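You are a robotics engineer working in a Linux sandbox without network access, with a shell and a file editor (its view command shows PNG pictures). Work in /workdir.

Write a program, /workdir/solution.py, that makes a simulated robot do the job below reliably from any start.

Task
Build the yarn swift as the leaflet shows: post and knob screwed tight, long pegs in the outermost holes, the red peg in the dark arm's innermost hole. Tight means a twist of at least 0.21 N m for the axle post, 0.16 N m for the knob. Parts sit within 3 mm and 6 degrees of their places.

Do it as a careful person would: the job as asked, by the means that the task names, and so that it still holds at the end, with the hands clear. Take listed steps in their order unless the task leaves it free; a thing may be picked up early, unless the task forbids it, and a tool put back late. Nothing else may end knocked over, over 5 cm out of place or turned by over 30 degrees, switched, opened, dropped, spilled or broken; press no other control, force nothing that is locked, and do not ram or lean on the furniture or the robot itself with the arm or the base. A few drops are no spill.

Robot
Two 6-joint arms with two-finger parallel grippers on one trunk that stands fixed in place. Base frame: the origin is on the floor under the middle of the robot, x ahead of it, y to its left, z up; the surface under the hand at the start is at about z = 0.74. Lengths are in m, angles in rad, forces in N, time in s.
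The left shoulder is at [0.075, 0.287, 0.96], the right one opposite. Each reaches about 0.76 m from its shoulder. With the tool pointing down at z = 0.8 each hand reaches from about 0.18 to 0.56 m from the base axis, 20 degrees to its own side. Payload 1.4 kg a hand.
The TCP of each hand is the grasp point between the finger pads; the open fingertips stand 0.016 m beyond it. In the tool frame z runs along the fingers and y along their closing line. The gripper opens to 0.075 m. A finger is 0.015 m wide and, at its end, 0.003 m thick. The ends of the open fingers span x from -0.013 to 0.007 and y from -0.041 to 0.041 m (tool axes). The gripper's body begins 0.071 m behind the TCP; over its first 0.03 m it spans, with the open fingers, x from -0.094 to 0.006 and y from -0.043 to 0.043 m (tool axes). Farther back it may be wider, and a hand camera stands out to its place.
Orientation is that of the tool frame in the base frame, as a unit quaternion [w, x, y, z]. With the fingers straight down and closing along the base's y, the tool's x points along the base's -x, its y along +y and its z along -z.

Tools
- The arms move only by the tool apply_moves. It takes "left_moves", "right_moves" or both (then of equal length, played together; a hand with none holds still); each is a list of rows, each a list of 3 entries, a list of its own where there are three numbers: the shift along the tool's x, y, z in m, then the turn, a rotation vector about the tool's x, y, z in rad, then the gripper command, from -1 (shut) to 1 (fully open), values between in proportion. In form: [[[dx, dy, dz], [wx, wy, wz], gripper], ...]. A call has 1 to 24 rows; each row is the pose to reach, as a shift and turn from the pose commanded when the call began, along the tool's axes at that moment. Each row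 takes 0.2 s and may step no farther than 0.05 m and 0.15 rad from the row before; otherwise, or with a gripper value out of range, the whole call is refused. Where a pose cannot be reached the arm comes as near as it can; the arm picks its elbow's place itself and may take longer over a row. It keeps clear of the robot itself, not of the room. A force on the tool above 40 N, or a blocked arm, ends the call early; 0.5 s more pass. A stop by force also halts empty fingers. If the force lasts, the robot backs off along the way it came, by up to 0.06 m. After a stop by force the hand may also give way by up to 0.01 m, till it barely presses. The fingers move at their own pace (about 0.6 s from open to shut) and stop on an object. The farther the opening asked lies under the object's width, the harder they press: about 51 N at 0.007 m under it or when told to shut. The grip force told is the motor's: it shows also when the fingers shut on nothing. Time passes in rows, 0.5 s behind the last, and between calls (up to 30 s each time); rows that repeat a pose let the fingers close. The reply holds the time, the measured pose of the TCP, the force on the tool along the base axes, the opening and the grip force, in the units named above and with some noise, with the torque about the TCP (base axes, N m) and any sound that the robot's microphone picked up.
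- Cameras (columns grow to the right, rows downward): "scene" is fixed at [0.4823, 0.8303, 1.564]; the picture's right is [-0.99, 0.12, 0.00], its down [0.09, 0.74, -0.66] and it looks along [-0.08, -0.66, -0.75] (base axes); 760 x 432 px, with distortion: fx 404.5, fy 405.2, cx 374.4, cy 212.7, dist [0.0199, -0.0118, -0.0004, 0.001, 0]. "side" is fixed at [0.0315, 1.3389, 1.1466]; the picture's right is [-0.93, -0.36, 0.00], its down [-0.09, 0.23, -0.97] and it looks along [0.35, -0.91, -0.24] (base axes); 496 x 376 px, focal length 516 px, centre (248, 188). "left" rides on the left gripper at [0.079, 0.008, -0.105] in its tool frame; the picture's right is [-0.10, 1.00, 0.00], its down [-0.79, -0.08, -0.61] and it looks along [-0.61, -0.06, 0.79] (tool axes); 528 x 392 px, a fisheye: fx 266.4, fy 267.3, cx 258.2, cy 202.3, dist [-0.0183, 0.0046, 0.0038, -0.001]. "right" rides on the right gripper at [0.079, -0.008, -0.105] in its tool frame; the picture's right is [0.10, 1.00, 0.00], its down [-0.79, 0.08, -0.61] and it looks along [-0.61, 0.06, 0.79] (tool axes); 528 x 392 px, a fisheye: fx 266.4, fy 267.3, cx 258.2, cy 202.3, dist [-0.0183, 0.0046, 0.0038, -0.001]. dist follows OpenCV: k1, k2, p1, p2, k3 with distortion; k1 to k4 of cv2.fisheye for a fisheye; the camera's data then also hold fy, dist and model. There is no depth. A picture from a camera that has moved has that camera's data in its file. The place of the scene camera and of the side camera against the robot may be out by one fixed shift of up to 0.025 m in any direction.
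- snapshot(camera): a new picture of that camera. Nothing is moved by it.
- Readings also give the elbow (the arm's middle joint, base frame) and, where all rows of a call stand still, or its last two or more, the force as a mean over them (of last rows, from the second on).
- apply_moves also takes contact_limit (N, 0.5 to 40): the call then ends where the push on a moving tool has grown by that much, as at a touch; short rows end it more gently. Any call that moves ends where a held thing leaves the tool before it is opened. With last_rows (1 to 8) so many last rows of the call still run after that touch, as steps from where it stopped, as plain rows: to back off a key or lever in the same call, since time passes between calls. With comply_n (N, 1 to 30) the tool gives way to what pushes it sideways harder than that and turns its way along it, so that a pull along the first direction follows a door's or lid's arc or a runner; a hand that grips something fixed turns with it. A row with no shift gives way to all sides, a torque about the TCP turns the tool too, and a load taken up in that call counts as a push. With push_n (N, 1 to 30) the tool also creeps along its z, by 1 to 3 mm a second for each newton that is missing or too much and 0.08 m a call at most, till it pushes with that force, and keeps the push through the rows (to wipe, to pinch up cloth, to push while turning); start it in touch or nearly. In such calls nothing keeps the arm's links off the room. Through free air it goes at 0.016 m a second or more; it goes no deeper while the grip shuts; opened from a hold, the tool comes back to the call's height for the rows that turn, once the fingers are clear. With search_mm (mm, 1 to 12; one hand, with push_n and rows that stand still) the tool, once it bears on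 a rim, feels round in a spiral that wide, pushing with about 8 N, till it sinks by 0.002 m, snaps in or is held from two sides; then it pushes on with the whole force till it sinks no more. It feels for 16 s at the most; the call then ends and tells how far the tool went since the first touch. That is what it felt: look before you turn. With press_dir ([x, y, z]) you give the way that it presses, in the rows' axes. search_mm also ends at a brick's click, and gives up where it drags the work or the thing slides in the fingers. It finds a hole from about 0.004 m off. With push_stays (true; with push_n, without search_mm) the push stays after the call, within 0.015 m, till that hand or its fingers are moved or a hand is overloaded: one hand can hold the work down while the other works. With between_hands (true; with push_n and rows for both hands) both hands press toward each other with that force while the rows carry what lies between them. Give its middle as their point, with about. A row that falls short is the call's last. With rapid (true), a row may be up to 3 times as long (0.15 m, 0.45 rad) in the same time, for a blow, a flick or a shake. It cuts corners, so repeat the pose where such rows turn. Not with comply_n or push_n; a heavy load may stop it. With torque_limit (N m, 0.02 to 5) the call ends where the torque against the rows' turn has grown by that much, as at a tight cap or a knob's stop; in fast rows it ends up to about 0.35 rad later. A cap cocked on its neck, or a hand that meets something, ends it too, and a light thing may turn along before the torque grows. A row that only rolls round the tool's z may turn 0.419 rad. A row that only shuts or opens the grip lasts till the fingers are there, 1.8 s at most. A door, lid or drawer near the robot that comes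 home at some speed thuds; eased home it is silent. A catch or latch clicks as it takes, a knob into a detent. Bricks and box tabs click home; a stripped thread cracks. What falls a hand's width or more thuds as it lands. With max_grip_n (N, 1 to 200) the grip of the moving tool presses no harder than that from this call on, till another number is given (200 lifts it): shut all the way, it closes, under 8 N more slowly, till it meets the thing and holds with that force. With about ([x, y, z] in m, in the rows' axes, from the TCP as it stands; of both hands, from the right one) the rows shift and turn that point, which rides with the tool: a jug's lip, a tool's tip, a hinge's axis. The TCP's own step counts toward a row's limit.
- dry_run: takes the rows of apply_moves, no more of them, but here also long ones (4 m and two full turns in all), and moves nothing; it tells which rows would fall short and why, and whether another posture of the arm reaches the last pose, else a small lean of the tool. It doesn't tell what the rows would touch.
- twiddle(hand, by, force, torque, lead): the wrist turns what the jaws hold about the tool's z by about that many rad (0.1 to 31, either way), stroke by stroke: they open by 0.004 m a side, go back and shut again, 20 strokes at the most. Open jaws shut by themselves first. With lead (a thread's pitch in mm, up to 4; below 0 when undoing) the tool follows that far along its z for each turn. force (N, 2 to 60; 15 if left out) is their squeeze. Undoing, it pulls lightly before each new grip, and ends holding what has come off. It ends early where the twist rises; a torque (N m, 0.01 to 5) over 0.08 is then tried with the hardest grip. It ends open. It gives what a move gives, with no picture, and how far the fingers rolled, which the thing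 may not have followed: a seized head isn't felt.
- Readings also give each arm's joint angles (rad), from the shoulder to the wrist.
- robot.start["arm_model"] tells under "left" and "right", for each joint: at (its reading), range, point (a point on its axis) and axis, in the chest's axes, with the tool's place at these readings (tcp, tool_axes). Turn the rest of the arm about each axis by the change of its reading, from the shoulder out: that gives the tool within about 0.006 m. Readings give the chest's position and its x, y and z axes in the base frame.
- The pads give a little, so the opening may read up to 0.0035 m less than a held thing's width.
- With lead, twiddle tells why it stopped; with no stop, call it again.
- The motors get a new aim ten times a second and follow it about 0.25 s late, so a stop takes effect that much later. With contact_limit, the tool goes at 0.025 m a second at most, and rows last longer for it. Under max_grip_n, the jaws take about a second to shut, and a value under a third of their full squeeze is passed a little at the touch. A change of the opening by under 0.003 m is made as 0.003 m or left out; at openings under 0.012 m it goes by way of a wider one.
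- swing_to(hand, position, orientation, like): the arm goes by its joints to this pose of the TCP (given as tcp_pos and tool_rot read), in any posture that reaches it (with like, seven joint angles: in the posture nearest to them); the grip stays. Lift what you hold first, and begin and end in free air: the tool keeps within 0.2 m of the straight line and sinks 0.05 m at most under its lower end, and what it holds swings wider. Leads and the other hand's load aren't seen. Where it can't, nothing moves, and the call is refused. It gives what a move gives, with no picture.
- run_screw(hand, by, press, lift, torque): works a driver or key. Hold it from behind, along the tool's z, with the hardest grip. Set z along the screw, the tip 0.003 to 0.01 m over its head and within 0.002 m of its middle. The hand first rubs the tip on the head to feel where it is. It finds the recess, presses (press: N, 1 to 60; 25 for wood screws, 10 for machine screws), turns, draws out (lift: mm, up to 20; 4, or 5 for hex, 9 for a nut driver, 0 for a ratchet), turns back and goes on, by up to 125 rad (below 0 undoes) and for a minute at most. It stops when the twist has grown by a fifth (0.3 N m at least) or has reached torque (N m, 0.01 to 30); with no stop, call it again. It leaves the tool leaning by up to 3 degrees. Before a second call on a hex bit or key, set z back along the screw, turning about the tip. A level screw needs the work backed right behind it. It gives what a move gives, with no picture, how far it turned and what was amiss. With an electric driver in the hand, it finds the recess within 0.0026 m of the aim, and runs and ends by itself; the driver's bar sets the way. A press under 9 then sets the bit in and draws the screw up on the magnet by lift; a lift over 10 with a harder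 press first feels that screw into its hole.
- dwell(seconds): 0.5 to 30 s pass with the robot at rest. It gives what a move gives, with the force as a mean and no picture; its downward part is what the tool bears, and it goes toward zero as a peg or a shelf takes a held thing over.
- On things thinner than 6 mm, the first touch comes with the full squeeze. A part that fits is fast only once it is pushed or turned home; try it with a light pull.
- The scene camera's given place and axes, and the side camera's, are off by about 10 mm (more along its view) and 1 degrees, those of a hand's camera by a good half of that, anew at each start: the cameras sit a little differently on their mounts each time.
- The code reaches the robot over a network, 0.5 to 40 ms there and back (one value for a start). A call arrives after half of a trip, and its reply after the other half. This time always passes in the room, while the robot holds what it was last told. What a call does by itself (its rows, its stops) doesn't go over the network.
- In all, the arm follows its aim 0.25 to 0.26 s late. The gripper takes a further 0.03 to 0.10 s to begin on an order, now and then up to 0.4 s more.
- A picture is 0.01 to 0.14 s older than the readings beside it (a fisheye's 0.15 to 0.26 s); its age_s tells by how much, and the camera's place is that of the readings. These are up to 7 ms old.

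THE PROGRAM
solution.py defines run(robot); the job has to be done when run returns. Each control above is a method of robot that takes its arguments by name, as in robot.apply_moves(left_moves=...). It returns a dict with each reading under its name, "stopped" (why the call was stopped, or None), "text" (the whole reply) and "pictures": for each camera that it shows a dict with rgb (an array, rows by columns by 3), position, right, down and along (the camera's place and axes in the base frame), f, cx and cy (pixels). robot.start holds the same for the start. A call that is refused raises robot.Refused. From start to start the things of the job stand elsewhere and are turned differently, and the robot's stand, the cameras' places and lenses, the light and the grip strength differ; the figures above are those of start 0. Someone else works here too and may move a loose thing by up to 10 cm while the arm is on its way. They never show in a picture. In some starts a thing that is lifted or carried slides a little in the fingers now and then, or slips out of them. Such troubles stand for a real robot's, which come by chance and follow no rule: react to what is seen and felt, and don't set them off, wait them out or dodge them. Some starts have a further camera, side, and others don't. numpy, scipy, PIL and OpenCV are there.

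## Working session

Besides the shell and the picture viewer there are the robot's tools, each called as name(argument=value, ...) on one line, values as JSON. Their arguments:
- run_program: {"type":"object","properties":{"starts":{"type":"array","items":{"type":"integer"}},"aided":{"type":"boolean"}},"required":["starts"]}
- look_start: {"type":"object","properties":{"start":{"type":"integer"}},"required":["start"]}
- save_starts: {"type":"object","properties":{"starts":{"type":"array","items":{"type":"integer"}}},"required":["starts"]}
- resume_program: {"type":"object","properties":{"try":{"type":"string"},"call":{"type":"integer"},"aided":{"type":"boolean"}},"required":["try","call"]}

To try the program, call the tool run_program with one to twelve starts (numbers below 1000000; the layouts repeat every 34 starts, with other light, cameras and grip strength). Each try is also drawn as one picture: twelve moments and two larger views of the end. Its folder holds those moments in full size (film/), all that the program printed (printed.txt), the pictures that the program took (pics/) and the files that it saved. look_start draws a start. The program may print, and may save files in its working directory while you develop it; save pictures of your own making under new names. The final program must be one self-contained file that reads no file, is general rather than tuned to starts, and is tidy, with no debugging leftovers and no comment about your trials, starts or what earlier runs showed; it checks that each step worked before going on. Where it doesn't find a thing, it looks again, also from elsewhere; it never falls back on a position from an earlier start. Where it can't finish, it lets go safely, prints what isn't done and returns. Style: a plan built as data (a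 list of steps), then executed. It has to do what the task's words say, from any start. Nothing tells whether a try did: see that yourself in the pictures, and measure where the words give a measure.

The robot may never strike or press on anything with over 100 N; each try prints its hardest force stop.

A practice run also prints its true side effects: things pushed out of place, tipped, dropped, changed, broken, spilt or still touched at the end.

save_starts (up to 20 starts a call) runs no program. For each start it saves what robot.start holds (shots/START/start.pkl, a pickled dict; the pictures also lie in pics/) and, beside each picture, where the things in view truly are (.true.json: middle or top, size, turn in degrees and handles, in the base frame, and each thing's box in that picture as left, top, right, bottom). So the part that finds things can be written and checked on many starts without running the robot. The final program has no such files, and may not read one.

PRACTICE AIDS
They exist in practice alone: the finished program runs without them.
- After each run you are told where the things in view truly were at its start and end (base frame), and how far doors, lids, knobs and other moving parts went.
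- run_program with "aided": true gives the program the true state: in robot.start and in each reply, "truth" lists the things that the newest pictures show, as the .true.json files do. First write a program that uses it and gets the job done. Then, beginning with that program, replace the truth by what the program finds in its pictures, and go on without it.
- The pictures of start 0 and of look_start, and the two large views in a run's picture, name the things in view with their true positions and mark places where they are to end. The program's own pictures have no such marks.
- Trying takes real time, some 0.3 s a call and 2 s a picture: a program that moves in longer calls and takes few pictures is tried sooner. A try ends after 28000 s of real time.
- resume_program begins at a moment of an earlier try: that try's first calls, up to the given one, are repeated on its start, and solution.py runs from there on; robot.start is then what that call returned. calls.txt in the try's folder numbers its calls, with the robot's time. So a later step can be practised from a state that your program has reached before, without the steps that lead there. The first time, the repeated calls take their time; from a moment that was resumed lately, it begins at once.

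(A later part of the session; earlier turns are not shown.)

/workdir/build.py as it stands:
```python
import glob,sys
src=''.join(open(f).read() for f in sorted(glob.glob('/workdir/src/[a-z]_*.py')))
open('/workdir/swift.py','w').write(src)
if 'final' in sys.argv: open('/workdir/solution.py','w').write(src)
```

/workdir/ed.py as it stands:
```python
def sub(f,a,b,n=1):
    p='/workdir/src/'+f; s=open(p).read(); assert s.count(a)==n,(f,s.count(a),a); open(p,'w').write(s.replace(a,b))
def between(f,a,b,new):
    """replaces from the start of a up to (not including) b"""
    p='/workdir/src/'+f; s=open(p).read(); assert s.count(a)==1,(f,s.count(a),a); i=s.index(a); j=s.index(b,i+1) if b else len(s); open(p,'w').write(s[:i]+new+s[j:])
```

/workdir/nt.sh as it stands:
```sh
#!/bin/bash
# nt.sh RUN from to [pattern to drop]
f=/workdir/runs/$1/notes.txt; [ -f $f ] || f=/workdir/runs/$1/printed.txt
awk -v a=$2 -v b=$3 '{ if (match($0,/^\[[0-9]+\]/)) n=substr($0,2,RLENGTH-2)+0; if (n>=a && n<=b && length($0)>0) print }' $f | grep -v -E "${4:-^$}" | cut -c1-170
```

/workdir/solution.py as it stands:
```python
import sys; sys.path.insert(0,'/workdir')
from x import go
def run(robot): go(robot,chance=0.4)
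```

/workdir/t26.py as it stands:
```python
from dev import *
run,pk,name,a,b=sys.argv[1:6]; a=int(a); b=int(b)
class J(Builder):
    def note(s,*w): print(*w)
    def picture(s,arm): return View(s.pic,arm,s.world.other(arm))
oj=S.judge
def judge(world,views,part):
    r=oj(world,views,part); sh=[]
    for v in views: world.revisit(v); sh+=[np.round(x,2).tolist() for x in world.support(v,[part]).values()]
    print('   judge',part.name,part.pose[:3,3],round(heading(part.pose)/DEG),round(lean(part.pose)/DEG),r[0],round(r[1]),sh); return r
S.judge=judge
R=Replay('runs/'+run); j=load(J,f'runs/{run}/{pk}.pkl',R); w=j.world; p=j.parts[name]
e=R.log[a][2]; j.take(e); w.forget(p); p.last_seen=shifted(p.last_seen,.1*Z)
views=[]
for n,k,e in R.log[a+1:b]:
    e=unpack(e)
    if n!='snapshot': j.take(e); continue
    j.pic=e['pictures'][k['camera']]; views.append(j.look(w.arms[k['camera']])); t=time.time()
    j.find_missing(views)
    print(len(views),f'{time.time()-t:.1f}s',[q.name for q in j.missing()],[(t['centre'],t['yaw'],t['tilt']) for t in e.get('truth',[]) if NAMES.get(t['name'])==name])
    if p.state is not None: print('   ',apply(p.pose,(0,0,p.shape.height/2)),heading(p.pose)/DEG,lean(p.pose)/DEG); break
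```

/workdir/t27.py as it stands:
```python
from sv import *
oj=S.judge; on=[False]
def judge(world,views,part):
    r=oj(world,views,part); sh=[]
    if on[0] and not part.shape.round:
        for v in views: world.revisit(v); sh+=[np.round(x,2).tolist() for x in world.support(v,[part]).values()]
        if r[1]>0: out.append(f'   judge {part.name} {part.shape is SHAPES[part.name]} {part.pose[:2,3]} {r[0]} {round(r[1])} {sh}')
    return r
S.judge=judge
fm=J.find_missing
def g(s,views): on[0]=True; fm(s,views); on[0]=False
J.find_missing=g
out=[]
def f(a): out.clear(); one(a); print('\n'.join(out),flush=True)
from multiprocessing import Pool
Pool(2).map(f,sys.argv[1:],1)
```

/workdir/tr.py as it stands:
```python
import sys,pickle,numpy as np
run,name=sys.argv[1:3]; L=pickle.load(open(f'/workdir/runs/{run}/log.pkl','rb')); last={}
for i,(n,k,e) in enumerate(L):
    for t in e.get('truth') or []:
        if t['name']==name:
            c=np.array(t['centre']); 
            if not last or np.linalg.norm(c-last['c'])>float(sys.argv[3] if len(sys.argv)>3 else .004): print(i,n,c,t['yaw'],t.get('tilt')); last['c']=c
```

View /workdir/v/a.png

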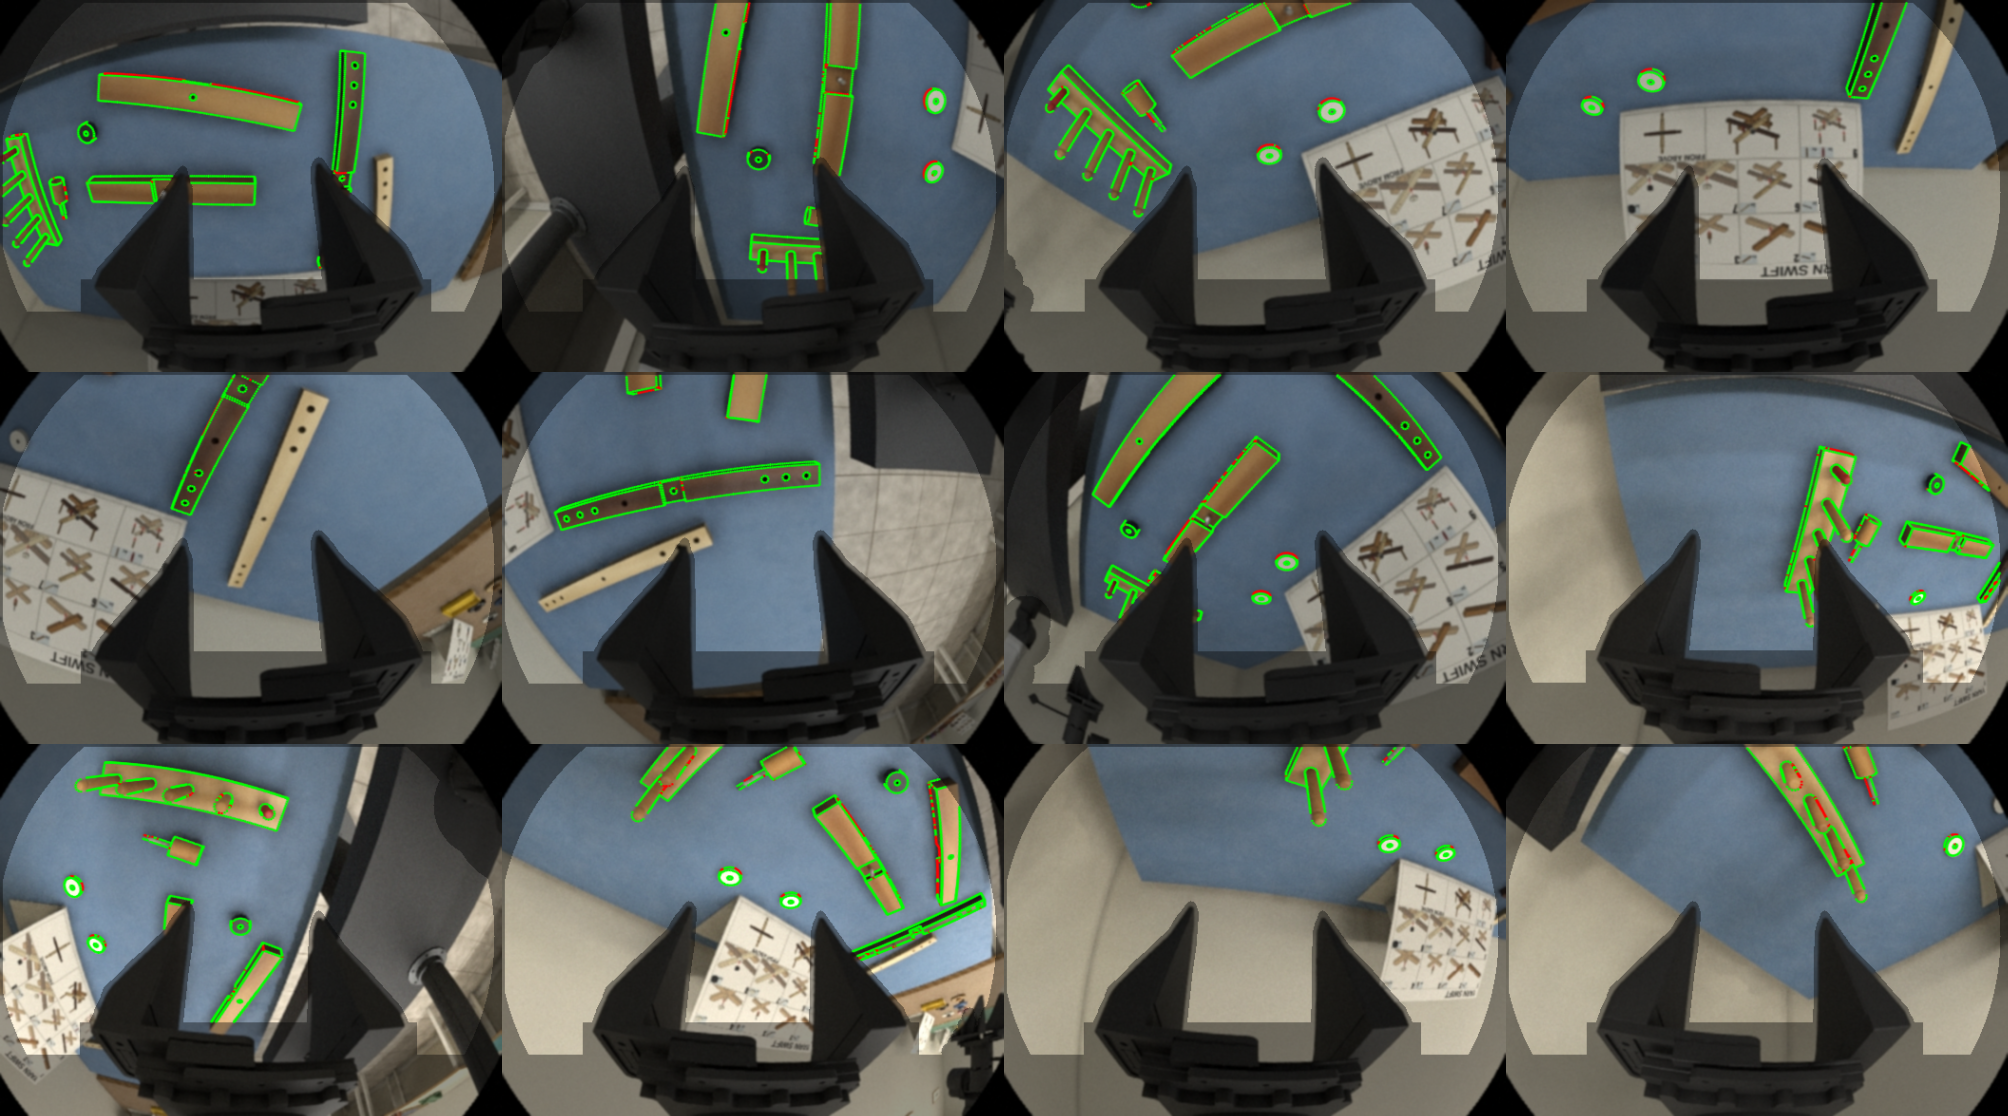

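```bash
cd /workdir; export OMP_NUM_THREADS=1; sed -i 's/{round(r\[1\])} {sh}/{round(r[1])} {sh} {[round(float(coverage(v,part,part.shape.colour)[0]),2) for v in views]}/' t27.py; python3 t27.py 032_start12 033_start81| grep -E "light|start"; grep -n "least_share" src/f_find.py
```

```text
032_start12 41s [([0.89, 0.85], 0)] final [0.89, 0.89] 16 ['no light arm']
   judge light arm True [0.554 0.589] False 261 [[0.43, 163.23], [0.56, 131.67], [0.99, 95.2]] [0.94, 0.96, 0.97]
   judge light arm True [0.389 0.468] False 264 [[0.94, 200.01], [0.95, 114.23], [0.93, 102.56]] [0.12, 0.01, 0.15]
   judge light arm True [0.553 0.589] False 260 [[0.43, 163.17], [0.48, 131.74], [0.98, 95.27]] [0.94, 0.96, 0.97]
033_start81 99s [([0.87, 0.42], 1), ([0.92, 0.3], 0), ([0.96, 0.9], 0)] final [0.92, 0.89] 13 []
   judge light arm True [0.597 0.523] True 282 [[0.59, 151.62], [0.52, 130.01], [0.99, 100.56]] [0.95, 0.97, 0.97]
153:    least_share, least_length = (0.58, 12) if part.shape.round else (0.58 if len(views) > 2 else 0.8, 55)
154:    return share @ length > least_share * length.sum() and length.max() > least_length and coloured > 0.45, merit
```

```bash
cd /workdir; export OMP_NUM_THREADS=1; python3 - <<'E'
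from ed import *
between('f_find.py','    least_share, least_length','\n\ndef try_guess','''    mean = share @ length / length.sum()
    if part.shape.round:
        return mean > 0.58 and length.max() > 12 and coloured > 0.45, merit
    return mean > 0.5 and share[length > 55].max(initial=0) > 0.8 and coloured > 0.45, merit
''')
E
python3 build.py;  python3 t26.py 034_start38 s8 'light arm' 307 318; python3 t23.py 033_start80 s4 foot 75 130 0.06 | tail -4; (python3 sv.py > sv.out 2>&1 &) ; sleep 540; cut -c1-150 sv.out
```

```text
   judge light arm [0.452 0.503 0.74 ] -11 0 True 72 [[1.0, 117.75]]
1 0.6s [] [([0.443, 0.503, 0.75], 169.0, 0)]
    [0.452 0.503 0.75 ] -11.345771801069462 0.007048163424990381
last [0.371 0.179 0.82 ] 178.56303148726425
1 2.3s ['foot'] [([0.377, 0.2, 0.769], 16.0, 8)]
2 1.8s [] [([0.377, 0.2, 0.769], 16.0, 8)]
    [0.364 0.206 0.769] -163.1019279412079 8.534277082845007
027_start14 26s [([0.99, 0.93], 0)] final [0.97, 0.92] 14 []
027_start16 34s [([0.94, 0.9], 0)] final [0.93, 0.9] 11 []
027_start2 34s [([0.94, 0.89], 0)] final [0.93, 0.88] 20 []
027_start21 41s [([0.94, 0.91], 0)] final [0.9, 0.94] 6 []
027_start24 30s [([0.98, 0.97], 0)] final [0.96, 0.97] 16 []
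027_start27 36s [([0.93, 0.91], 0)] final [0.95, 0.91] 13 []
027_start28 26s [([0.98, 0.96], 0)] final [0.97, 0.95] 14 []
027_start6 34s [([0.93, 0.93], 0)] final [0.93, 0.92] 8 []
027_start9 26s [([0.94, 0.89], 0)] final [0.94, 0.9] 15 []
027_start5 69s [([0.36, 0.31], 1), ([0.96, 0.89], 0)] final [0.96, 0.89] 5 []
032_start10 38s [([0.95, 0.93], 0)] final [0.92, 0.95] 8 []
032_start12 40s [([0.89, 0.85], 0)] final [0.85, 0.89] 18 []
032_start13 71s [([0.8, 0.39], 1), ([0.95, 0.87], 0)] final [0.94, 0.87] 17 []
032_start15 78s [([0.89, 0.25], 1), ([0.92, 0.86], 1)] final [0.88, 0.91] 11 []
032_start17 29s [([0.98, 0.92], 0)] final [0.97, 0.91] 7 []
032_start19 34s [([0.94, 0.88], 0)] final [0.94, 0.87] 5 []
032_start22 29s [([0.97, 0.92], 0)] final [0.95, 0.91] 3 []
032_start36 39s [([0.92, 0.9], 0)] final [0.89, 0.91] 20 []
032_start20 84s [([0.89, 0.22], 2), ([0.96, 0.89], 0)] final [0.95, 0.87] 7 []
032_start43 32s [([0.95, 0.91], 0)] final [0.96, 0.91] 14 []
032_start40 38s [([0.95, 0.93], 0)] final [0.94, 0.93] 18 []
033_start23 37s [([0.91, 0.87], 0)] final [0.92, 0.9] 6 []
032_start5 67s [([0.45, 0.26], 2), ([0.97, 0.89], 0)] final [0.96, 0.9] 4 []
033_start26 29s [([0.96, 0.95], 0)] final [0.94, 0.94] 12 []
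```

```bash
cd /workdir; sleep 200; tail -n 10 sv.out | cut -c1-150; sed -i 's/chance=0.4/chance=0.15/' solution.py; cat solution.py
```

```text
033_start29 28s [([0.97, 0.95], 0)] final [0.96, 0.96] 8 []
033_start25 101s [([0.57, 0.25], 3), ([0.84, 0.23], 0), ([0.95, 0.89], 0)] final [0.95, 0.86] 8 []
033_start30 40s [([0.93, 0.93], 0)] final [0.93, 0.92] 12 []
033_start32 41s [([0.95, 0.91], 0)] final [0.92, 0.9] 9 []
033_start73 35s [([0.97, 0.92], 0)] final [0.96, 0.92] 4 []
033_start77 35s [([0.92, 0.91], 0)] final [0.93, 0.92] 15 []
033_start80 107s [([0.78, 0.29], 1), ([0.86, 0.76], 0), ([0.88, 0.86], 0)] final [0.9, 0.86] 17 []
033_start81 113s [([0.87, 0.42], 1), ([0.92, 0.3], 0), ([0.96, 0.9], 0)] final [0.92, 0.89] 13 []
033_start83 40s [([0.9, 0.87], 0)] final [0.86, 0.9] 11 []
033_start88 70s [([0.95, 0.64], 0), ([0.94, 0.94], 0)] final [0.93, 0.96] 3 []
import sys; sys.path.insert(0,'/workdir')
from x import go
def run(robot): go(robot,chance=0.15)
```

run_program(starts=[100,101,102,103,104,105,106,107,108,109,110,111], aided=true)

```text
start 100: the program ran to its end; ended at 1848 s after 874 calls; force stops 0; side effects: none; picture: runs/035_start100/film.png
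truly, at the start (base frame, m): swift base middle [0.43, 0.111, 0.758], turned 95.0 degrees; cross foot middle [0.6, 0.02, 0.752], turned -114.0 degrees; glide washer middle [0.648, -0.176, 0.744], turned -15.0 degrees; glide washer middle [0.356, 0.097, 0.744], turned 89.0 degrees; dark arm middle [0.476, 0.367, 0.75], turned 5.0 degrees; light arm middle [0.509, 0.508, 0.75], turned -10.0 degrees; long peg middle [0.32, -0.295, 0.803], turned -78.0 degrees; long peg middle [0.374, -0.283, 0.803], turned -78.0 degrees; long peg middle [0.428, -0.271, 0.803], turned -78.0 degrees; long peg middle [0.481, -0.259, 0.803], turned -78.0 degrees; short peg middle [0.267, -0.307, 0.779], turned -78.0 degrees; axle post middle [0.276, -0.015, 0.755], turned 28.0 degrees; knob middle [0.563, -0.297, 0.75], turned 177.0 degrees; peg holder middle [0.374, -0.283, 0.751], turned -78.0 degrees
truly, at the end (base frame, m): swift base middle [0.414, 0.177, 0.758], turned -177.0 degrees; cross foot middle [0.414, 0.177, 0.752], turned -87.0 degrees; glide washer middle [0.413, 0.177, 0.841], turned -110.0 degrees; glide washer middle [0.413, 0.177, 0.813], turned -173.0 degrees; dark arm middle [0.413, 0.178, 0.827], turned 94.0 degrees; light arm middle [0.413, 0.178, 0.827], turned 4.0 degrees; long peg middle [0.604, 0.192, 0.879], turned 97.0 degrees; long peg middle [0.4, 0.369, 0.879], turned 20.0 degrees; long peg middle [0.223, 0.163, 0.879], turned -174.0 degrees; long peg middle [0.426, -0.012, 0.879], turned 91.0 degrees; short peg middle [0.264, -0.307, 0.779], turned -77.0 degrees; axle post middle [0.414, 0.177, 0.811], turned -76.0 degrees; knob middle [0.414, 0.177, 0.856], turned 115.0 degrees; peg holder middle [0.371, -0.283, 0.751], turned -77.0 degrees
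END calls 874 real 3089s cpu 209s ["112 the foot doesn't go in", '149 the left arm was stopped on its way', '410 drop washer 2', '801 drop long peg 4', '841 the left arm was stopped on its way'] 13 True

start 101: the program ran to its end; ended at 615 s after 278 calls; force stops 0; side effects: none; picture: runs/035_start101/film.png
truly, at the start (base frame, m): swift base middle [0.445, 0.241, 0.758], turned 166.0 degrees; cross foot middle [0.432, -0.09, 0.752], turned -176.0 degrees; glide washer middle [0.222, 0.051, 0.744], turned -167.0 degrees; glide washer middle [0.463, 0.08, 0.744], turned 176.0 degrees; dark arm middle [0.411, 0.478, 0.75], turned -173.0 degrees; light arm middle [0.556, 0.601, 0.75], turned 172.0 degrees; long peg middle [0.333, -0.234, 0.803], turned -92.0 degrees; long peg middle [0.388, -0.236, 0.803], turned -92.0 degrees; long peg middle [0.442, -0.238, 0.803], turned -92.0 degrees; long peg middle [0.497, -0.241, 0.803], turned -92.0 degrees; short peg middle [0.278, -0.231, 0.779], turned -92.0 degrees; axle post middle [0.228, -0.092, 0.755], turned 123.0 degrees; knob middle [0.445, -0.012, 0.75], turned -154.0 degrees; peg holder middle [0.388, -0.236, 0.751], turned -92.0 degrees; leaflet middle [0.761, 0.177, 0.873], turned -92.0 degrees
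truly, at the end (base frame, m): swift base middle [0.395, 0.166, 0.758], turned -150.0 degrees; cross foot middle [0.396, 0.166, 0.752], turned 121.0 degrees; glide washer middle [0.192, -0.02, 0.744], turned -167.0 degrees; glide washer middle [0.278, 0.555, 0.744], turned 115.0 degrees; dark arm middle [0.411, 0.478, 0.75], turned -173.0 degrees; light arm middle [0.556, 0.601, 0.75], turned 172.0 degrees; long peg middle [0.333, -0.234, 0.803], turned -92.0 degrees; long peg middle [0.388, -0.236, 0.803], turned -92.0 degrees; long peg middle [0.442, -0.238, 0.803], turned -92.0 degrees; long peg middle [0.497, -0.241, 0.803], turned -92.0 degrees; short peg middle [0.278, -0.231, 0.779], turned -92.0 degrees; axle post middle [0.395, 0.166, 0.811], turned 83.0 degrees; knob middle [0.445, -0.012, 0.75], turned -154.0 degrees; peg holder middle [0.388, -0.236, 0.751], turned -92.0 degrees
END calls 278 real 976s cpu 96s ['220 the washer 1 has moved', '228 the washer 1 has moved', '236 the washer 1 has moved', '245 the washer 1 has moved', '251 the washer 1 has moved'] 9 True

start 102: the program ran to its end; ended at 1705 s after 798 calls; force stops 0; side effects: none; picture: runs/035_start102/film.png
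truly, at the start (base frame, m): swift base middle [0.398, 0.281, 0.758], turned -166.0 degrees; cross foot middle [0.247, 0.044, 0.752], turned 91.0 degrees; glide washer middle [0.589, 0.14, 0.744], turned 98.0 degrees; glide washer middle [0.385, -0.408, 0.744], turned 55.0 degrees; dark arm middle [0.505, 0.394, 0.75], turned 4.0 degrees; light arm middle [0.489, 0.517, 0.75], turned 16.0 degrees; long peg middle [0.466, -0.202, 0.803], turned -73.0 degrees; long peg middle [0.519, -0.185, 0.803], turned -73.0 degrees; long peg middle [0.571, -0.169, 0.803], turned -73.0 degrees; long peg middle [0.624, -0.153, 0.803], turned -73.0 degrees; short peg middle [0.414, -0.218, 0.779], turned -73.0 degrees; axle post middle [0.399, -0.309, 0.755], turned -166.0 degrees; knob middle [0.343, 0.161, 0.75], turned 155.0 degrees; peg holder middle [0.519, -0.185, 0.751], turned -73.0 degrees
truly, at the end (base frame, m): swift base middle [0.384, 0.151, 0.758], turned 105.0 degrees; cross foot middle [0.384, 0.151, 0.752], turned -164.0 degrees; glide washer middle [0.383, 0.151, 0.813], turned 178.0 degrees; glide washer middle [0.384, 0.151, 0.841], turned 29.0 degrees; dark arm middle [0.383, 0.152, 0.827], turned 78.0 degrees; light arm middle [0.383, 0.152, 0.827], turned 166.0 degrees; long peg middle [0.424, 0.338, 0.878], turned 107.0 degrees; long peg middle [0.568, 0.106, 0.878], turned -120.0 degrees; long peg middle [0.198, 0.197, 0.879], turned 138.0 degrees; long peg middle [0.619, -0.091, 0.748], turned -94.0 degrees; short peg middle [0.411, -0.219, 0.779], turned -72.0 degrees; axle post middle [0.384, 0.151, 0.811], turned -95.0 degrees; knob middle [0.384, 0.151, 0.856], turned -110.0 degrees; peg holder middle [0.516, -0.186, 0.751], turned -72.0 degrees
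END calls 798 real 2811s cpu 255s ['225 the washer 1 has moved', '286 drop dark arm', '327 drop light arm', '371 drop washer 2', '609 drop long peg 2'] 14 True

start 103: the program ran to its end; ended at 1017 s after 434 calls; force stops 0; side effects: none; picture: runs/035_start103/film.png
truly, at the start (base frame, m): swift base middle [0.481, 0.242, 0.758], turned 99.0 degrees; cross foot middle [0.467, 0.012, 0.752], turned -5.0 degrees; glide washer middle [0.584, 0.174, 0.744], turned -100.0 degrees; glide washer middle [0.701, 0.123, 0.744], turned -49.0 degrees; dark arm middle [0.528, 0.474, 0.75], turned 171.0 degrees; light arm middle [0.505, 0.632, 0.75], turned 165.0 degrees; long peg middle [0.399, -0.151, 0.803], turned -110.0 degrees; long peg middle [0.45, -0.169, 0.803], turned -110.0 degrees; long peg middle [0.502, -0.188, 0.803], turned -110.0 degrees; long peg middle [0.554, -0.207, 0.803], turned -110.0 degrees; short peg middle [0.347, -0.132, 0.779], turned -110.0 degrees; axle post middle [0.642, -0.181, 0.755], turned -123.0 degrees; knob middle [0.612, 0.261, 0.75], turned -149.0 degrees; peg holder middle [0.45, -0.169, 0.751], turned -110.0 degrees
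truly, at the end (base frame, m): swift base middle [0.382, 0.183, 0.758], turned -133.0 degrees; cross foot middle [0.383, 0.183, 0.752], turned -43.0 degrees; glide washer middle [0.383, 0.183, 0.813], turned 80.0 degrees; glide washer middle [0.382, 0.183, 0.841], turned -6.0 degrees; dark arm middle [0.382, 0.183, 0.827], turned -113.0 degrees; light arm middle [0.383, 0.183, 0.827], turned 157.0 degrees; long peg middle [0.399, -0.151, 0.803], turned -110.0 degrees; long peg middle [0.45, -0.169, 0.803], turned -110.0 degrees; long peg middle [0.502, -0.188, 0.803], turned -110.0 degrees; long peg middle [0.554, -0.207, 0.803], turned -110.0 degrees; short peg middle [0.347, -0.132, 0.779], turned -110.0 degrees; axle post middle [0.382, 0.183, 0.811], turned 95.0 degrees; knob middle [0.493, 0.34, 0.756], turned 2.0 degrees; peg holder middle [0.45, -0.169, 0.751], turned -110.0 degrees
END calls 434 real 1569s cpu 192s ['59 drop foot', '81 the left arm was stopped on its way', '349 drop knob', "383 the knob isn't to be seen", "416 the knob isn't to be seen"] 11 True

start 104: the program ran to its end; ended at 1963 s after 910 calls; force stops 0; side effects: none; picture: runs/035_start104/film.png
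truly, at the start (base frame, m): swift base middle [0.468, 0.167, 0.758], turned 12.0 degrees; cross foot middle [0.528, -0.098, 0.752], turned 9.0 degrees; glide washer middle [0.574, 0.035, 0.744], turned -46.0 degrees; glide washer middle [0.326, -0.102, 0.744], turned -20.0 degrees; dark arm middle [0.457, 0.311, 0.75], turned -8.0 degrees; light arm middle [0.567, 0.491, 0.75], turned -158.0 degrees; long peg middle [0.386, -0.271, 0.803], turned -104.0 degrees; long peg middle [0.439, -0.284, 0.803], turned -104.0 degrees; long peg middle [0.493, -0.297, 0.803], turned -104.0 degrees; long peg middle [0.546, -0.31, 0.803], turned -104.0 degrees; short peg middle [0.333, -0.258, 0.779], turned -104.0 degrees; axle post middle [0.305, -0.326, 0.755], turned -53.0 degrees; knob middle [0.375, 0.007, 0.75], turned 175.0 degrees; peg holder middle [0.439, -0.284, 0.751], turned -104.0 degrees
truly, at the end (base frame, m): swift base middle [0.391, 0.132, 0.758], turned 18.0 degrees; cross foot middle [0.392, 0.131, 0.752], turned 108.0 degrees; glide washer middle [0.392, 0.131, 0.813], turned 174.0 degrees; glide washer middle [0.392, 0.132, 0.841], turned 16.0 degrees; dark arm middle [0.392, 0.131, 0.827], turned -159.0 degrees; light arm middle [0.392, 0.131, 0.827], turned -69.0 degrees; long peg middle [0.322, 0.308, 0.879], turned -83.0 degrees; long peg middle [0.214, 0.064, 0.879], turned 157.0 degrees; long peg middle [0.462, -0.046, 0.879], turned -97.0 degrees; long peg middle [0.57, 0.198, 0.879], turned -132.0 degrees; short peg middle [0.322, 0.105, 0.854], turned -130.0 degrees; axle post middle [0.391, 0.132, 0.811], turned 83.0 degrees; knob middle [0.391, 0.132, 0.856], turned 38.0 degrees; peg holder middle [0.435, -0.283, 0.751], turned -104.0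 degrees
END calls 910 real 3313s cpu 195s ['294 drop light arm', "410 the washer 2 doesn't go in", '714 drop long peg 4', '758 the right arm was stopped on its way', '770 the right arm was stopped on its way'] 8 False

start 105: the program ran to its end; ended at 1874 s after 839 calls; force stops 0; side effects: sw peg3 is still touched; picture: runs/035_start105/film.png
truly, at the start (base frame, m): swift base middle [0.414, 0.234, 0.758], turned -72.0 degrees; cross foot middle [0.291, 0.09, 0.752], turned 82.0 degrees; glide washer middle [0.542, 0.117, 0.744], turned -98.0 degrees; glide washer middle [0.603, 0.254, 0.744], turned 103.0 degrees; dark arm middle [0.659, 0.495, 0.75], turned 178.0 degrees; light arm middle [0.546, 0.615, 0.75], turned 172.0 degrees; long peg middle [0.363, -0.259, 0.803], turned -77.0 degrees; long peg middle [0.417, -0.247, 0.803], turned -77.0 degrees; long peg middle [0.471, -0.235, 0.803], turned -77.0 degrees; long peg middle [0.524, -0.223, 0.803], turned -77.0 degrees; short peg middle [0.31, -0.271, 0.779], turned -77.0 degrees; axle post middle [0.538, -0.03, 0.755], turned -45.0 degrees; knob middle [0.598, -0.119, 0.75], turned -30.0 degrees; peg holder middle [0.417, -0.247, 0.751], turned -77.0 degrees; leaflet middle [0.793, 0.188, 0.873], turned -95.0 degrees
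truly, at the end (base frame, m): swift base middle [0.391, 0.153, 0.758], turned -74.0 degrees; cross foot middle [0.391, 0.153, 0.752], turned -163.0 degrees; glide washer middle [0.391, 0.153, 0.841], turned -129.0 degrees; glide washer middle [0.391, 0.153, 0.813], turned 161.0 degrees; dark arm middle [0.391, 0.153, 0.827], turned 16.0 degrees; light arm middle [0.391, 0.153, 0.827], turned 105.0 degrees; long peg middle [0.209, 0.099, 0.879], turned 31.0 degrees; long peg middle [0.342, 0.336, 0.878], turned -75.0 degrees; long peg middle [0.574, 0.206, 0.879], turned -164.0 degrees; long peg middle [0.588, -0.202, 0.97], turned -78.0 degrees; short peg middle [0.307, -0.271, 0.779], turned -77.0 degrees; axle post middle [0.391, 0.153, 0.811], turned 55.0 degrees; knob middle [0.391, 0.153, 0.856], turned -64.0 degrees; peg holder middle [0.415, -0.247, 0.751], turned -77.0 degrees
take the hands clear: there is no place for the long peg 4
take the hands clear: there is no place for the long peg 4
take the hands clear: there is no place for the long peg 4
take the hands clear: there is no place for the long peg 4
take the hands clear: there is no place for the long peg 4
take the hands clear: there is no place for the long peg 4
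take the hands clear: there is no place for the long peg 4
take the hands clear: there is no place for the long peg 4
END calls 839 real 3236s cpu 317s ["282 the washer 1 doesn't go in", '647 drop long peg 2', '774 drop long peg 4', '784 the long peg 4 has moved', "797 the long peg 4 can't be brought there as"] 11 True

start 106: the program ran to its end; ended at 1245 s after 510 calls; force stops 0; side effects: none; picture: runs/035_start106/film.png
truly, at the start (base frame, m): swift base middle [0.498, 0.253, 0.758], turned -45.0 degrees; cross foot middle [0.365, 0.021, 0.752], turned -4.0 degrees; glide washer middle [0.297, 0.322, 0.744], turned 66.0 degrees; glide washer middle [0.535, -0.05, 0.744], turned 102.0 degrees; dark arm middle [0.39, 0.489, 0.75], turned 1.0 degrees; light arm middle [0.475, 0.559, 0.75], turned -176.0 degrees; long peg middle [0.399, -0.151, 0.803], turned -89.0 degrees; long peg middle [0.454, -0.15, 0.803], turned -89.0 degrees; long peg middle [0.509, -0.149, 0.803], turned -89.0 degrees; long peg middle [0.564, -0.148, 0.803], turned -89.0 degrees; short peg middle [0.344, -0.152, 0.779], turned -89.0 degrees; axle post middle [0.23, 0.209, 0.755], turned 52.0 degrees; knob middle [0.578, 0.051, 0.75], turned 43.0 degrees; peg holder middle [0.454, -0.15, 0.751], turned -89.0 degrees
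truly, at the end (base frame, m): swift base middle [0.398, 0.154, 0.758], turned -14.0 degrees; cross foot middle [0.398, 0.154, 0.752], turned -104.0 degrees; glide washer middle [0.297, 0.322, 0.744], turned 66.0 degrees; glide washer middle [0.398, 0.154, 0.813], turned -16.0 degrees; dark arm middle [0.424, 0.396, 0.756], turned 2.0 degrees; light arm middle [0.475, 0.559, 0.75], turned -176.0 degrees; long peg middle [0.399, -0.151, 0.803], turned -89.0 degrees; long peg middle [0.454, -0.15, 0.803], turned -89.0 degrees; long peg middle [0.509, -0.149, 0.803], turned -89.0 degrees; long peg middle [0.564, -0.148, 0.803], turned -89.0 degrees; short peg middle [0.344, -0.152, 0.779], turned -89.0 degrees; axle post middle [0.398, 0.154, 0.811], turned 85.0 degrees; knob middle [0.578, 0.051, 0.75], turned 43.0 degrees; peg holder middle [0.454, -0.15, 0.751], turned -89.0 degrees
END calls 510 real 1846s cpu 320s ['282 drop dark arm', "315 the dark arm isn't to be seen", "347 the dark arm isn't to be seen", "379 the dark arm isn't to be seen", "411 the dark arm isn't to be seen"] 9 True

start 107: the program ran to its end; ended at 1282 s after 635 calls; force stops 0; side effects: none; picture: runs/035_start107/film.png
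truly, at the start (base frame, m): swift base middle [0.404, 0.08, 0.758], turned -159.0 degrees; cross foot middle [0.34, -0.112, 0.752], turned 179.0 degrees; glide washer middle [0.596, 0.015, 0.744], turned 134.0 degrees; glide washer middle [0.213, -0.238, 0.744], turned 37.0 degrees; dark arm middle [0.426, 0.343, 0.75], turned -10.0 degrees; light arm middle [0.435, 0.55, 0.75], turned -25.0 degrees; long peg middle [0.362, -0.223, 0.803], turned -87.0 degrees; long peg middle [0.417, -0.22, 0.803], turned -87.0 degrees; long peg middle [0.472, -0.217, 0.803], turned -87.0 degrees; long peg middle [0.527, -0.214, 0.803], turned -87.0 degrees; short peg middle [0.307, -0.226, 0.779], turned -87.0 degrees; axle post middle [0.467, -0.286, 0.755], turned 0.0 degrees; knob middle [0.628, -0.123, 0.75], turned -172.0 degrees; peg holder middle [0.417, -0.22, 0.751], turned -87.0 degrees
truly, at the end (base frame, m): swift base middle [0.394, 0.153, 0.758], turned -163.0 degrees; cross foot middle [0.394, 0.153, 0.752], turned 107.0 degrees; glide washer middle [0.394, 0.153, 0.813], turned -45.0 degrees; glide washer middle [0.395, 0.154, 0.841], turned 11.0 degrees; dark arm middle [0.393, 0.153, 0.827], turned 37.0 degrees; light arm middle [0.393, 0.154, 0.827], turned -52.0 degrees; long peg middle [0.362, -0.223, 0.803], turned -87.0 degrees; long peg middle [0.417, -0.22, 0.803], turned -87.0 degrees; long peg middle [0.472, -0.217, 0.803], turned -87.0 degrees; long peg middle [0.527, -0.214, 0.803], turned -87.0 degrees; short peg middle [0.307, -0.226, 0.779], turned -87.0 degrees; axle post middle [0.394, 0.153, 0.811], turned -79.0 degrees; knob middle [0.348, -0.003, 0.756], turned 30.0 degrees; peg holder middle [0.417, -0.22, 0.751], turned -87.0 degrees
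END calls 635 real 2005s cpu 150s ['214 the washer 1 has moved', '334 drop knob', "422 the knob doesn't go in", "498 the knob doesn't go in", '562 the fingers missed the knob'] 10 True

start 108: the program ran to its end; ended at 1568 s after 737 calls; force stops 0; side effects: none; picture: runs/035_start108/film.png
truly, at the start (base frame, m): swift base middle [0.489, 0.213, 0.758], turned -177.0 degrees; cross foot middle [0.439, 0.033, 0.752], turned -2.0 degrees; glide washer middle [0.647, -0.007, 0.744], turned 75.0 degrees; glide washer middle [0.398, 0.128, 0.744], turned 49.0 degrees; dark arm middle [0.497, 0.314, 0.75], turned 172.0 degrees; light arm middle [0.542, 0.639, 0.75], turned -176.0 degrees; long peg middle [0.382, -0.166, 0.803], turned -81.0 degrees; long peg middle [0.436, -0.158, 0.803], turned -81.0 degrees; long peg middle [0.491, -0.15, 0.803], turned -81.0 degrees; long peg middle [0.545, -0.142, 0.803], turned -81.0 degrees; short peg middle [0.328, -0.175, 0.779], turned -81.0 degrees; axle post middle [0.768, -0.132, 0.755], turned -165.0 degrees; knob middle [0.665, 0.095, 0.75], turned 31.0 degrees; peg holder middle [0.436, -0.158, 0.751], turned -81.0 degrees
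truly, at the end (base frame, m): swift base middle [0.401, 0.172, 0.758], turned -148.0 degrees; cross foot middle [0.401, 0.171, 0.752], turned -58.0 degrees; glide washer middle [0.401, 0.172, 0.841], turned -122.0 degrees; glide washer middle [0.401, 0.172, 0.813], turned -125.0 degrees; dark arm middle [0.4, 0.172, 0.827], turned 31.0 degrees; light arm middle [0.4, 0.172, 0.827], turned -58.0 degrees; long peg middle [0.237, 0.075, 0.879], turned -149.0 degrees; long peg middle [0.299, 0.332, 0.879], turned 32.0 degrees; long peg middle [0.564, 0.27, 0.879], turned 1.0 degrees; long peg middle [0.503, 0.011, 0.879], turned -88.0 degrees; short peg middle [0.465, 0.21, 0.854], turned 16.0 degrees; axle post middle [0.401, 0.172, 0.811], turned 169.0 degrees; knob middle [0.401, 0.172, 0.856], turned 154.0 degrees; peg holder middle [0.428, -0.157, 0.751], turned -83.0 degrees
END calls 737 real 2887s cpu 139s [] 0 False

start 109: the program ran to its end; ended at 1662 s after 741 calls; force stops 0; side effects: none; picture: runs/035_start109/film.png
truly, at the start (base frame, m): swift base middle [0.505, 0.073, 0.758], turned 92.0 degrees; cross foot middle [0.451, -0.149, 0.752], turned 1.0 degrees; glide washer middle [0.645, -0.235, 0.744], turned -16.0 degrees; glide washer middle [0.453, -0.348, 0.744], turned -4.0 degrees; dark arm middle [0.518, 0.288, 0.75], turned -4.0 degrees; light arm middle [0.596, 0.432, 0.75], turned -8.0 degrees; long peg middle [0.386, -0.269, 0.803], turned -88.0 degrees; long peg middle [0.441, -0.267, 0.803], turned -88.0 degrees; long peg middle [0.496, -0.266, 0.803], turned -88.0 degrees; long peg middle [0.551, -0.264, 0.803], turned -88.0 degrees; short peg middle [0.331, -0.27, 0.779], turned -88.0 degrees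; axle post middle [0.398, -0.004, 0.755], turned 37.0 degrees; knob middle [0.581, 0.03, 0.75], turned 50.0 degrees; peg holder middle [0.441, -0.267, 0.751], turned -88.0 degrees
truly, at the end (base frame, m): swift base middle [0.385, 0.125, 0.758], turned -133.0 degrees; cross foot middle [0.385, 0.125, 0.752], turned -42.0 degrees; glide washer middle [0.386, 0.125, 0.813], turned 82.0 degrees; glide washer middle [0.385, 0.125, 0.841], turned 35.0 degrees; dark arm middle [0.385, 0.124, 0.827], turned -133.0 degrees; light arm middle [0.385, 0.125, 0.827], turned 137.0 degrees; long peg middle [0.514, 0.264, 0.879], turned -178.0 degrees; long peg middle [0.245, 0.254, 0.879], turned 34.0 degrees; long peg middle [0.525, -0.005, 0.879], turned -149.0 degrees; long peg middle [0.256, -0.015, 0.879], turned -102.0 degrees; short peg middle [0.334, 0.07, 0.854], turned 47.0 degrees; axle post middle [0.385, 0.125, 0.811], turned -66.0 degrees; knob middle [0.385, 0.125, 0.856], turned 155.0 degrees; peg holder middle [0.438, -0.267, 0.751], turned -88.0 degrees
END calls 741 real 2865s cpu 175s ['342 drop washer 2'] 1 False

start 110: the program ran to its end; ended at 1730 s after 767 calls; force stops 0; side effects: none; picture: runs/035_start110/film.png
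truly, at the start (base frame, m): swift base middle [0.432, 0.288, 0.758], turned 101.0 degrees; cross foot middle [0.468, 0.029, 0.752], turned 3.0 degrees; glide washer middle [0.257, 0.067, 0.744], turned 121.0 degrees; glide washer middle [0.549, 0.095, 0.744], turned 0.0 degrees; dark arm middle [0.44, 0.485, 0.75], turned 4.0 degrees; light arm middle [0.465, 0.658, 0.75], turned -30.0 degrees; long peg middle [0.469, -0.217, 0.803], turned -70.0 degrees; long peg middle [0.52, -0.198, 0.803], turned -70.0 degrees; long peg middle [0.572, -0.179, 0.803], turned -70.0 degrees; long peg middle [0.623, -0.16, 0.803], turned -70.0 degrees; short peg middle [0.417, -0.236, 0.779], turned -70.0 degrees; axle post middle [0.493, -0.066, 0.755], turned -99.0 degrees; knob middle [0.59, 0.26, 0.75], turned 112.0 degrees; peg holder middle [0.52, -0.198, 0.751], turned -70.0 degrees; leaflet middle [0.744, 0.155, 0.873], turned -92.0 degrees
truly, at the end (base frame, m): swift base middle [0.398, 0.168, 0.758], turned -147.0 degrees; cross foot middle [0.398, 0.168, 0.752], turned -57.0 degrees; glide washer middle [0.398, 0.168, 0.841], turned 82.0 degrees; glide washer middle [0.398, 0.168, 0.813], turned 143.0 degrees; dark arm middle [0.398, 0.168, 0.827], turned -147.0 degrees; light arm middle [0.398, 0.168, 0.827], turned -59.0 degrees; long peg middle [0.299, 0.33, 0.879], turned 62.0 degrees; long peg middle [0.239, 0.064, 0.879], turned -177.0 degrees; long peg middle [0.499, 0.006, 0.879], turned -87.0 degrees; long peg middle [0.558, 0.272, 0.879], turned 4.0 degrees; short peg middle [0.335, 0.128, 0.854], turned -1.0 degrees; axle post middle [0.398, 0.168, 0.811], turned -154.0 degrees; knob middle [0.398, 0.168, 0.856], turned -53.0 degrees; peg holder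 middle [0.512, -0.201, 0.751], turned -70.0 degrees
END calls 767 real 3110s cpu 168s ['59 drop base', '114 drop post', '278 drop dark arm'] 3 False

start 111: the program ran to its end; ended at 1676 s after 778 calls; force stops 0; side effects: none; picture: runs/035_start111/film.png
truly, at the start (base frame, m): swift base middle [0.484, 0.266, 0.758], turned -120.0 degrees; cross foot middle [0.278, 0.047, 0.752], turned 0.0 degrees; glide washer middle [0.211, 0.278, 0.744], turned -64.0 degrees; glide washer middle [0.352, 0.178, 0.744], turned 90.0 degrees; dark arm middle [0.356, 0.477, 0.75], turned 7.0 degrees; light arm middle [0.386, 0.597, 0.75], turned 3.0 degrees; long peg middle [0.227, -0.087, 0.803], turned -110.0 degrees; long peg middle [0.279, -0.106, 0.803], turned -110.0 degrees; long peg middle [0.331, -0.124, 0.803], turned -110.0 degrees; long peg middle [0.383, -0.143, 0.803], turned -110.0 degrees; short peg middle [0.175, -0.069, 0.779], turned -110.0 degrees; axle post middle [0.514, 0.043, 0.755], turned -10.0 degrees; knob middle [0.5, -0.082, 0.75], turned 37.0 degrees; peg holder middle [0.279, -0.106, 0.751], turned -110.0 degrees; leaflet middle [0.714, 0.3, 0.873], turned -90.0 degrees
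truly, at the end (base frame, m): swift base middle [0.387, 0.172, 0.758], turned -177.0 degrees; cross foot middle [0.388, 0.172, 0.752], turned 93.0 degrees; glide washer middle [0.388, 0.172, 0.813], turned -65.0 degrees; glide washer middle [0.388, 0.172, 0.841], turned -45.0 degrees; dark arm middle [0.388, 0.172, 0.827], turned 6.0 degrees; light arm middle [0.388, 0.172, 0.827], turned -85.0 degrees; long peg middle [0.373, 0.362, 0.879], turned 124.0 degrees; long peg middle [0.404, -0.017, 0.878], turned -67.0 degrees; long peg middle [0.577, 0.193, 0.879], turned -9.0 degrees; long peg middle [0.198, 0.153, 0.879], turned -130.0 degrees; short peg middle [0.463, 0.18, 0.854], turned -99.0 degrees; axle post middle [0.387, 0.172, 0.811], turned 102.0 degrees; knob middle [0.387, 0.172, 0.856], turned 113.0 degrees; peg holder middle [0.299, -0.102, 0.751], turned -110.0 degrees
END calls 778 real 2888s cpu 159s ['80 the washer 2 has moved'] 1 False
```

```bash
cd /workdir; ./nt.sh 035_start101 205 280 'lower|twists|stroke' | head -50; python3 tr.py 035_start101 'glide washer' 0.01 | head; echo; ./nt.sh 035_start100 795 880 'lower|press' | head -60
```

```text
[218] seat post [ 0.2 -0.  -0.   0.1 -0.   0. ] True [ 0.88 48.5 ]
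MARK s6 call 218
[218] hop washer 1 left [ 0.002 -0.     0.018] 2.88 [0.397 0.17  0.809]
[220] ASTRAY washer 1 [[ 0.   42.54]] [0.94 1.  ] [0.225 0.054 0.74 ]
[220]    -> [0.208 0.013 0.74 ]
[220] TROUBLE put the first washer on : the washer 1 has moved
[223] ASTRAY washer 1 [[ 0.02 41.68]] [0.71 1.  ] [0.208 0.013 0.74 ]
[223]    -> [ 0.195 -0.018  0.74 ]
[224] hop washer 1 left [0.002 0.    0.018] 2.88 [0.398 0.17  0.809]
[228] ASTRAY washer 1 [[ 0. 23.]] [0.01 1.  ] [ 0.195 -0.018  0.74 ]
[228]    -> None
[228] TROUBLE put the first washer on : the washer 1 has moved
[232] hop washer 1 left [ 0.002 -0.     0.018] 2.88 [0.398 0.17  0.809]
[236] ASTRAY washer 1 [[ 0. 23.]] [0.01 1.  ] [ 0.195 -0.018  0.74 ]
[236]    -> None
[236] TROUBLE put the first washer on : the washer 1 has moved
[240] hop washer 1 left [0.002 0.    0.018] 2.88 [0.398 0.17  0.809]
[245] ASTRAY washer 1 [[ 0. 23.]] [0.01 1.  ] [ 0.195 -0.018  0.74 ]
[245]    -> None
[245] TROUBLE put the first washer on : the washer 1 has moved
[249] hop washer 1 left [0.002 0.    0.018] 2.88 [0.398 0.17  0.809]
[251] ASTRAY washer 1 [[ 0.21 25.81]] [0.01 1.  ] [ 0.195 -0.018  0.74 ]
[251]    -> None
[251] TROUBLE put the first washer on : the washer 1 has moved
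[255] hop washer 1 left [ 0.002 -0.     0.018] 2.88 [0.398 0.17  0.809]
[259] ASTRAY washer 1 [[ 0.11 27.9 ]] [0.01 1.  ] [ 0.195 -0.018  0.74 ]
[259]    -> None
[259] TROUBLE put the first washer on : the washer 1 has moved
[263] hop washer 1 left [ 0.002 -0.     0.018] 2.88 [0.398 0.17  0.809]
[267] ASTRAY washer 1 [[ 0.   25.91]] [0.01 1.  ] [ 0.195 -0.018  0.74 ]
[267]    -> None
[267] TROUBLE put the first washer on : the washer 1 has moved
[271] hop washer 1 left [ 0.002 -0.     0.018] 2.88 [0.398 0.17  0.809]
[273] ASTRAY washer 1 [[ 0.22 24.84]] [0.02 1.  ] [ 0.195 -0.018  0.74 ]
[273]    -> None
[273] TROUBLE put the first washer on : the washer 1 has moved
GAVE UP put the first washer on
0 start [0.222 0.051 0.744] -167.0 0
0 start [0.463 0.08  0.744] 176.0 0
1 apply_moves [0.222 0.051 0.744] -167.0 0
1 apply_moves [0.463 0.08  0.744] 176.0 0
2 apply_moves [0.222 0.051 0.744] -167.0 0
2 apply_moves [0.463 0.08  0.744] 176.0 0
3 apply_moves [0.222 0.051 0.744] -167.0 0
3 apply_moves [0.463 0.08  0.744] 176.0 0
4 snapshot [0.222 0.051 0.744] -167.0 0
4 snapshot [0.463 0.08  0.744] 176.0 0

[799]   held long peg 4 [0. 0. 0. 0. 0. 0.] [ 0.89 56.94]
[800] TESTDROP long peg 4 [ 0.472 -0.124  0.865] 2.1
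[805] holes [np.float64(-3.3), np.float64(-2.2), np.float64(-2.2), np.float64(-1.8)]
[805] hop long peg 4 left [ 0.008 -0.     0.092] 2.356 [ 0.428 -0.005  0.82 ]
[816]   held long peg 4 [0. 0. 0. 0. 0. 0.] [ 0.94 11.79]
[820]   held long peg 4 [-0.2 -0.1  0.3  0.1  0.   0.1] [ 0.94 11.76]
[823]   held long peg 4 [ 0.1 -0.2  0.   0.1  0.1  0.1] [ 0.79 11.73]
[835] seat long peg 4 [ 0.   0.1 -0.   0.1  0.4  0. ] True [ 0.91 22.07]
MARK s15 call 835
[837] inner [1.33 0.  ]
[839] inner [1.276 0.016]
MARK s16 call 839
[839] holes [np.float64(-1.4), np.float64(-1.4), np.float64(-1.3), np.float64(-1.2)]
[839] hop red peg left [-0.003  0.     0.04 ] 2.094 [0.406 0.258 0.82 ]
[841] STOP None ['left hand out of reach, approached as far as the arm can: row 3 (row 3: the arm would meet the other arm; short by 0.007 m and 0.017 rad)', "left joints
[843] STOP None ['left hand out of reach, approached as far as the arm can: row 1 (row 1: the arm would meet the other arm; short by 0.006 m and 0.0 rad)', "left joints a
[844] holes [np.float64(-1.4), np.float64(-1.4), np.float64(-1.3), np.float64(-1.2)]
[844] hop red peg left [-0.003 -0.     0.04 ] 2.094 [0.406 0.258 0.82 ]
[845] STOP None ['left hand out of reach, approached as far as the arm can: row 2 (row 2: the arm would meet the other arm; short by 0.013 m and 0.035 rad)', "left joints
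[847] STOP None ['left hand out of reach, approached as far as the arm can: row 1 (row 1: the arm would meet the other arm; short by 0.006 m and 0.0 rad)', "left joints a
[848] holes [np.float64(-1.4), np.float64(-1.4), np.float64(-1.3), np.float64(-1.2)]
[848] hop red peg left [-0.003 -0.     0.04 ] 2.094 [0.406 0.258 0.82 ]
[849] STOP None ['left hand out of reach, approached as far as the arm can: row 1 (row 1: the arm would meet the other arm; short by 0.005 m and 0.017 rad)', "left joints
[851] STOP None ['left hand out of reach, approached as far as the arm can: row 1 (row 1: the arm would meet the other arm; short by 0.006 m and 0.0 rad)', "left joints a
[852] holes [np.float64(-1.4), np.float64(-1.4), np.float64(-1.3), np.float64(-1.2)]
[852] hop red peg left [-0.003 -0.     0.04 ] 2.094 [0.406 0.258 0.82 ]
[853] STOP None ['left hand out of reach, approached as far as the arm can: row 1 (row 1: the arm would meet the other arm; short by 0.004 m and 0.017 rad)', "left joints
[855] STOP None ['left hand out of reach, approached as far as the arm can: row 1 (row 1: the arm would meet the other arm; short by 0.006 m and 0.0 rad)', "left joints a
[856] holes [np.float64(-1.4), np.float64(-1.4), np.float64(-1.3), np.float64(-1.2)]
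[856] hop red peg left [-0.003 -0.     0.04 ] 2.094 [0.406 0.258 0.82 ]
[857] STOP None ['left hand out of reach, approached as far as the arm can: row 1 (row 1: the arm would meet the other arm; short by 0.005 m and 0.017 rad)', "left joints
[859] STOP None ['left hand out of reach, approached as far as the arm can: row 1 (row 1: the arm would meet the other arm; short by 0.006 m and 0.0 rad)', "left joints a
[860] holes [np.float64(-1.4), np.float64(-1.4), np.float64(-1.3), np.float64(-1.2)]
[860] hop red peg left [-0.003 -0.     0.04 ] 2.094 [0.406 0.258 0.82 ]
[861] STOP None ['left hand out of reach, approached as far as the arm can: row 1 (row 1: the arm would meet the other arm; short by 0.005 m and 0.017 rad)', "left joints
[863] STOP None ['left hand out of reach, approached as far as the arm can: row 1 (row 1: the arm would meet the other arm; short by 0.006 m and 0.0 rad)', "left joints a
[864] holes [np.float64(-1.4), np.float64(-1.4), np.float64(-1.3), np.float64(-1.2)]
[864] hop red peg left [-0.003 -0.     0.04 ] 2.094 [0.406 0.258 0.82 ]
[865] STOP None ['left hand out of reach, approached as far as the arm can: row 1 (row 1: the arm would meet the other arm; short by 0.004 m and 0.017 rad)', "left joints
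[867] STOP None ['left hand out of reach, approached as far as the arm can: row 1 (row 1: the arm would meet the other arm; short by 0.006 m and 0.0 rad)', "left joints a
[868] holes [np.float64(-1.4), np.float64(-1.4), np.float64(-1.3), np.float64(-1.2)]
[868] hop red peg left [-0.003 -0.     0.04 ] 2.094 [0.406 0.258 0.82 ]
[869] STOP None ['left hand out of reach, approached as far as the arm can: row 1 (row 1: the arm would meet the other arm; short by 0.005 m and 0.017 rad)', "left joints
[871] STOP None ['left hand out of reach, approached as far as the arm can: row 1 (row 1: the arm would meet the other arm; short by 0.006 m and 0.0 rad)', "left joints aTraceback (most recent call last):
  File "/workdir/tr.py", line 7, in <module>
    if not last or np.linalg.norm(c-last['c'])>float(sys.argv[3] if len(sys.argv)>3 else .004): print(i,n,c,t['yaw'],t.get('tilt')); last['c']=c
                                                                                                ~~~~~^^^^^^^^^^^^^^^^^^^^^^^^^^^^^^
BrokenPipeError: [Errno 32] Broken pipe
```

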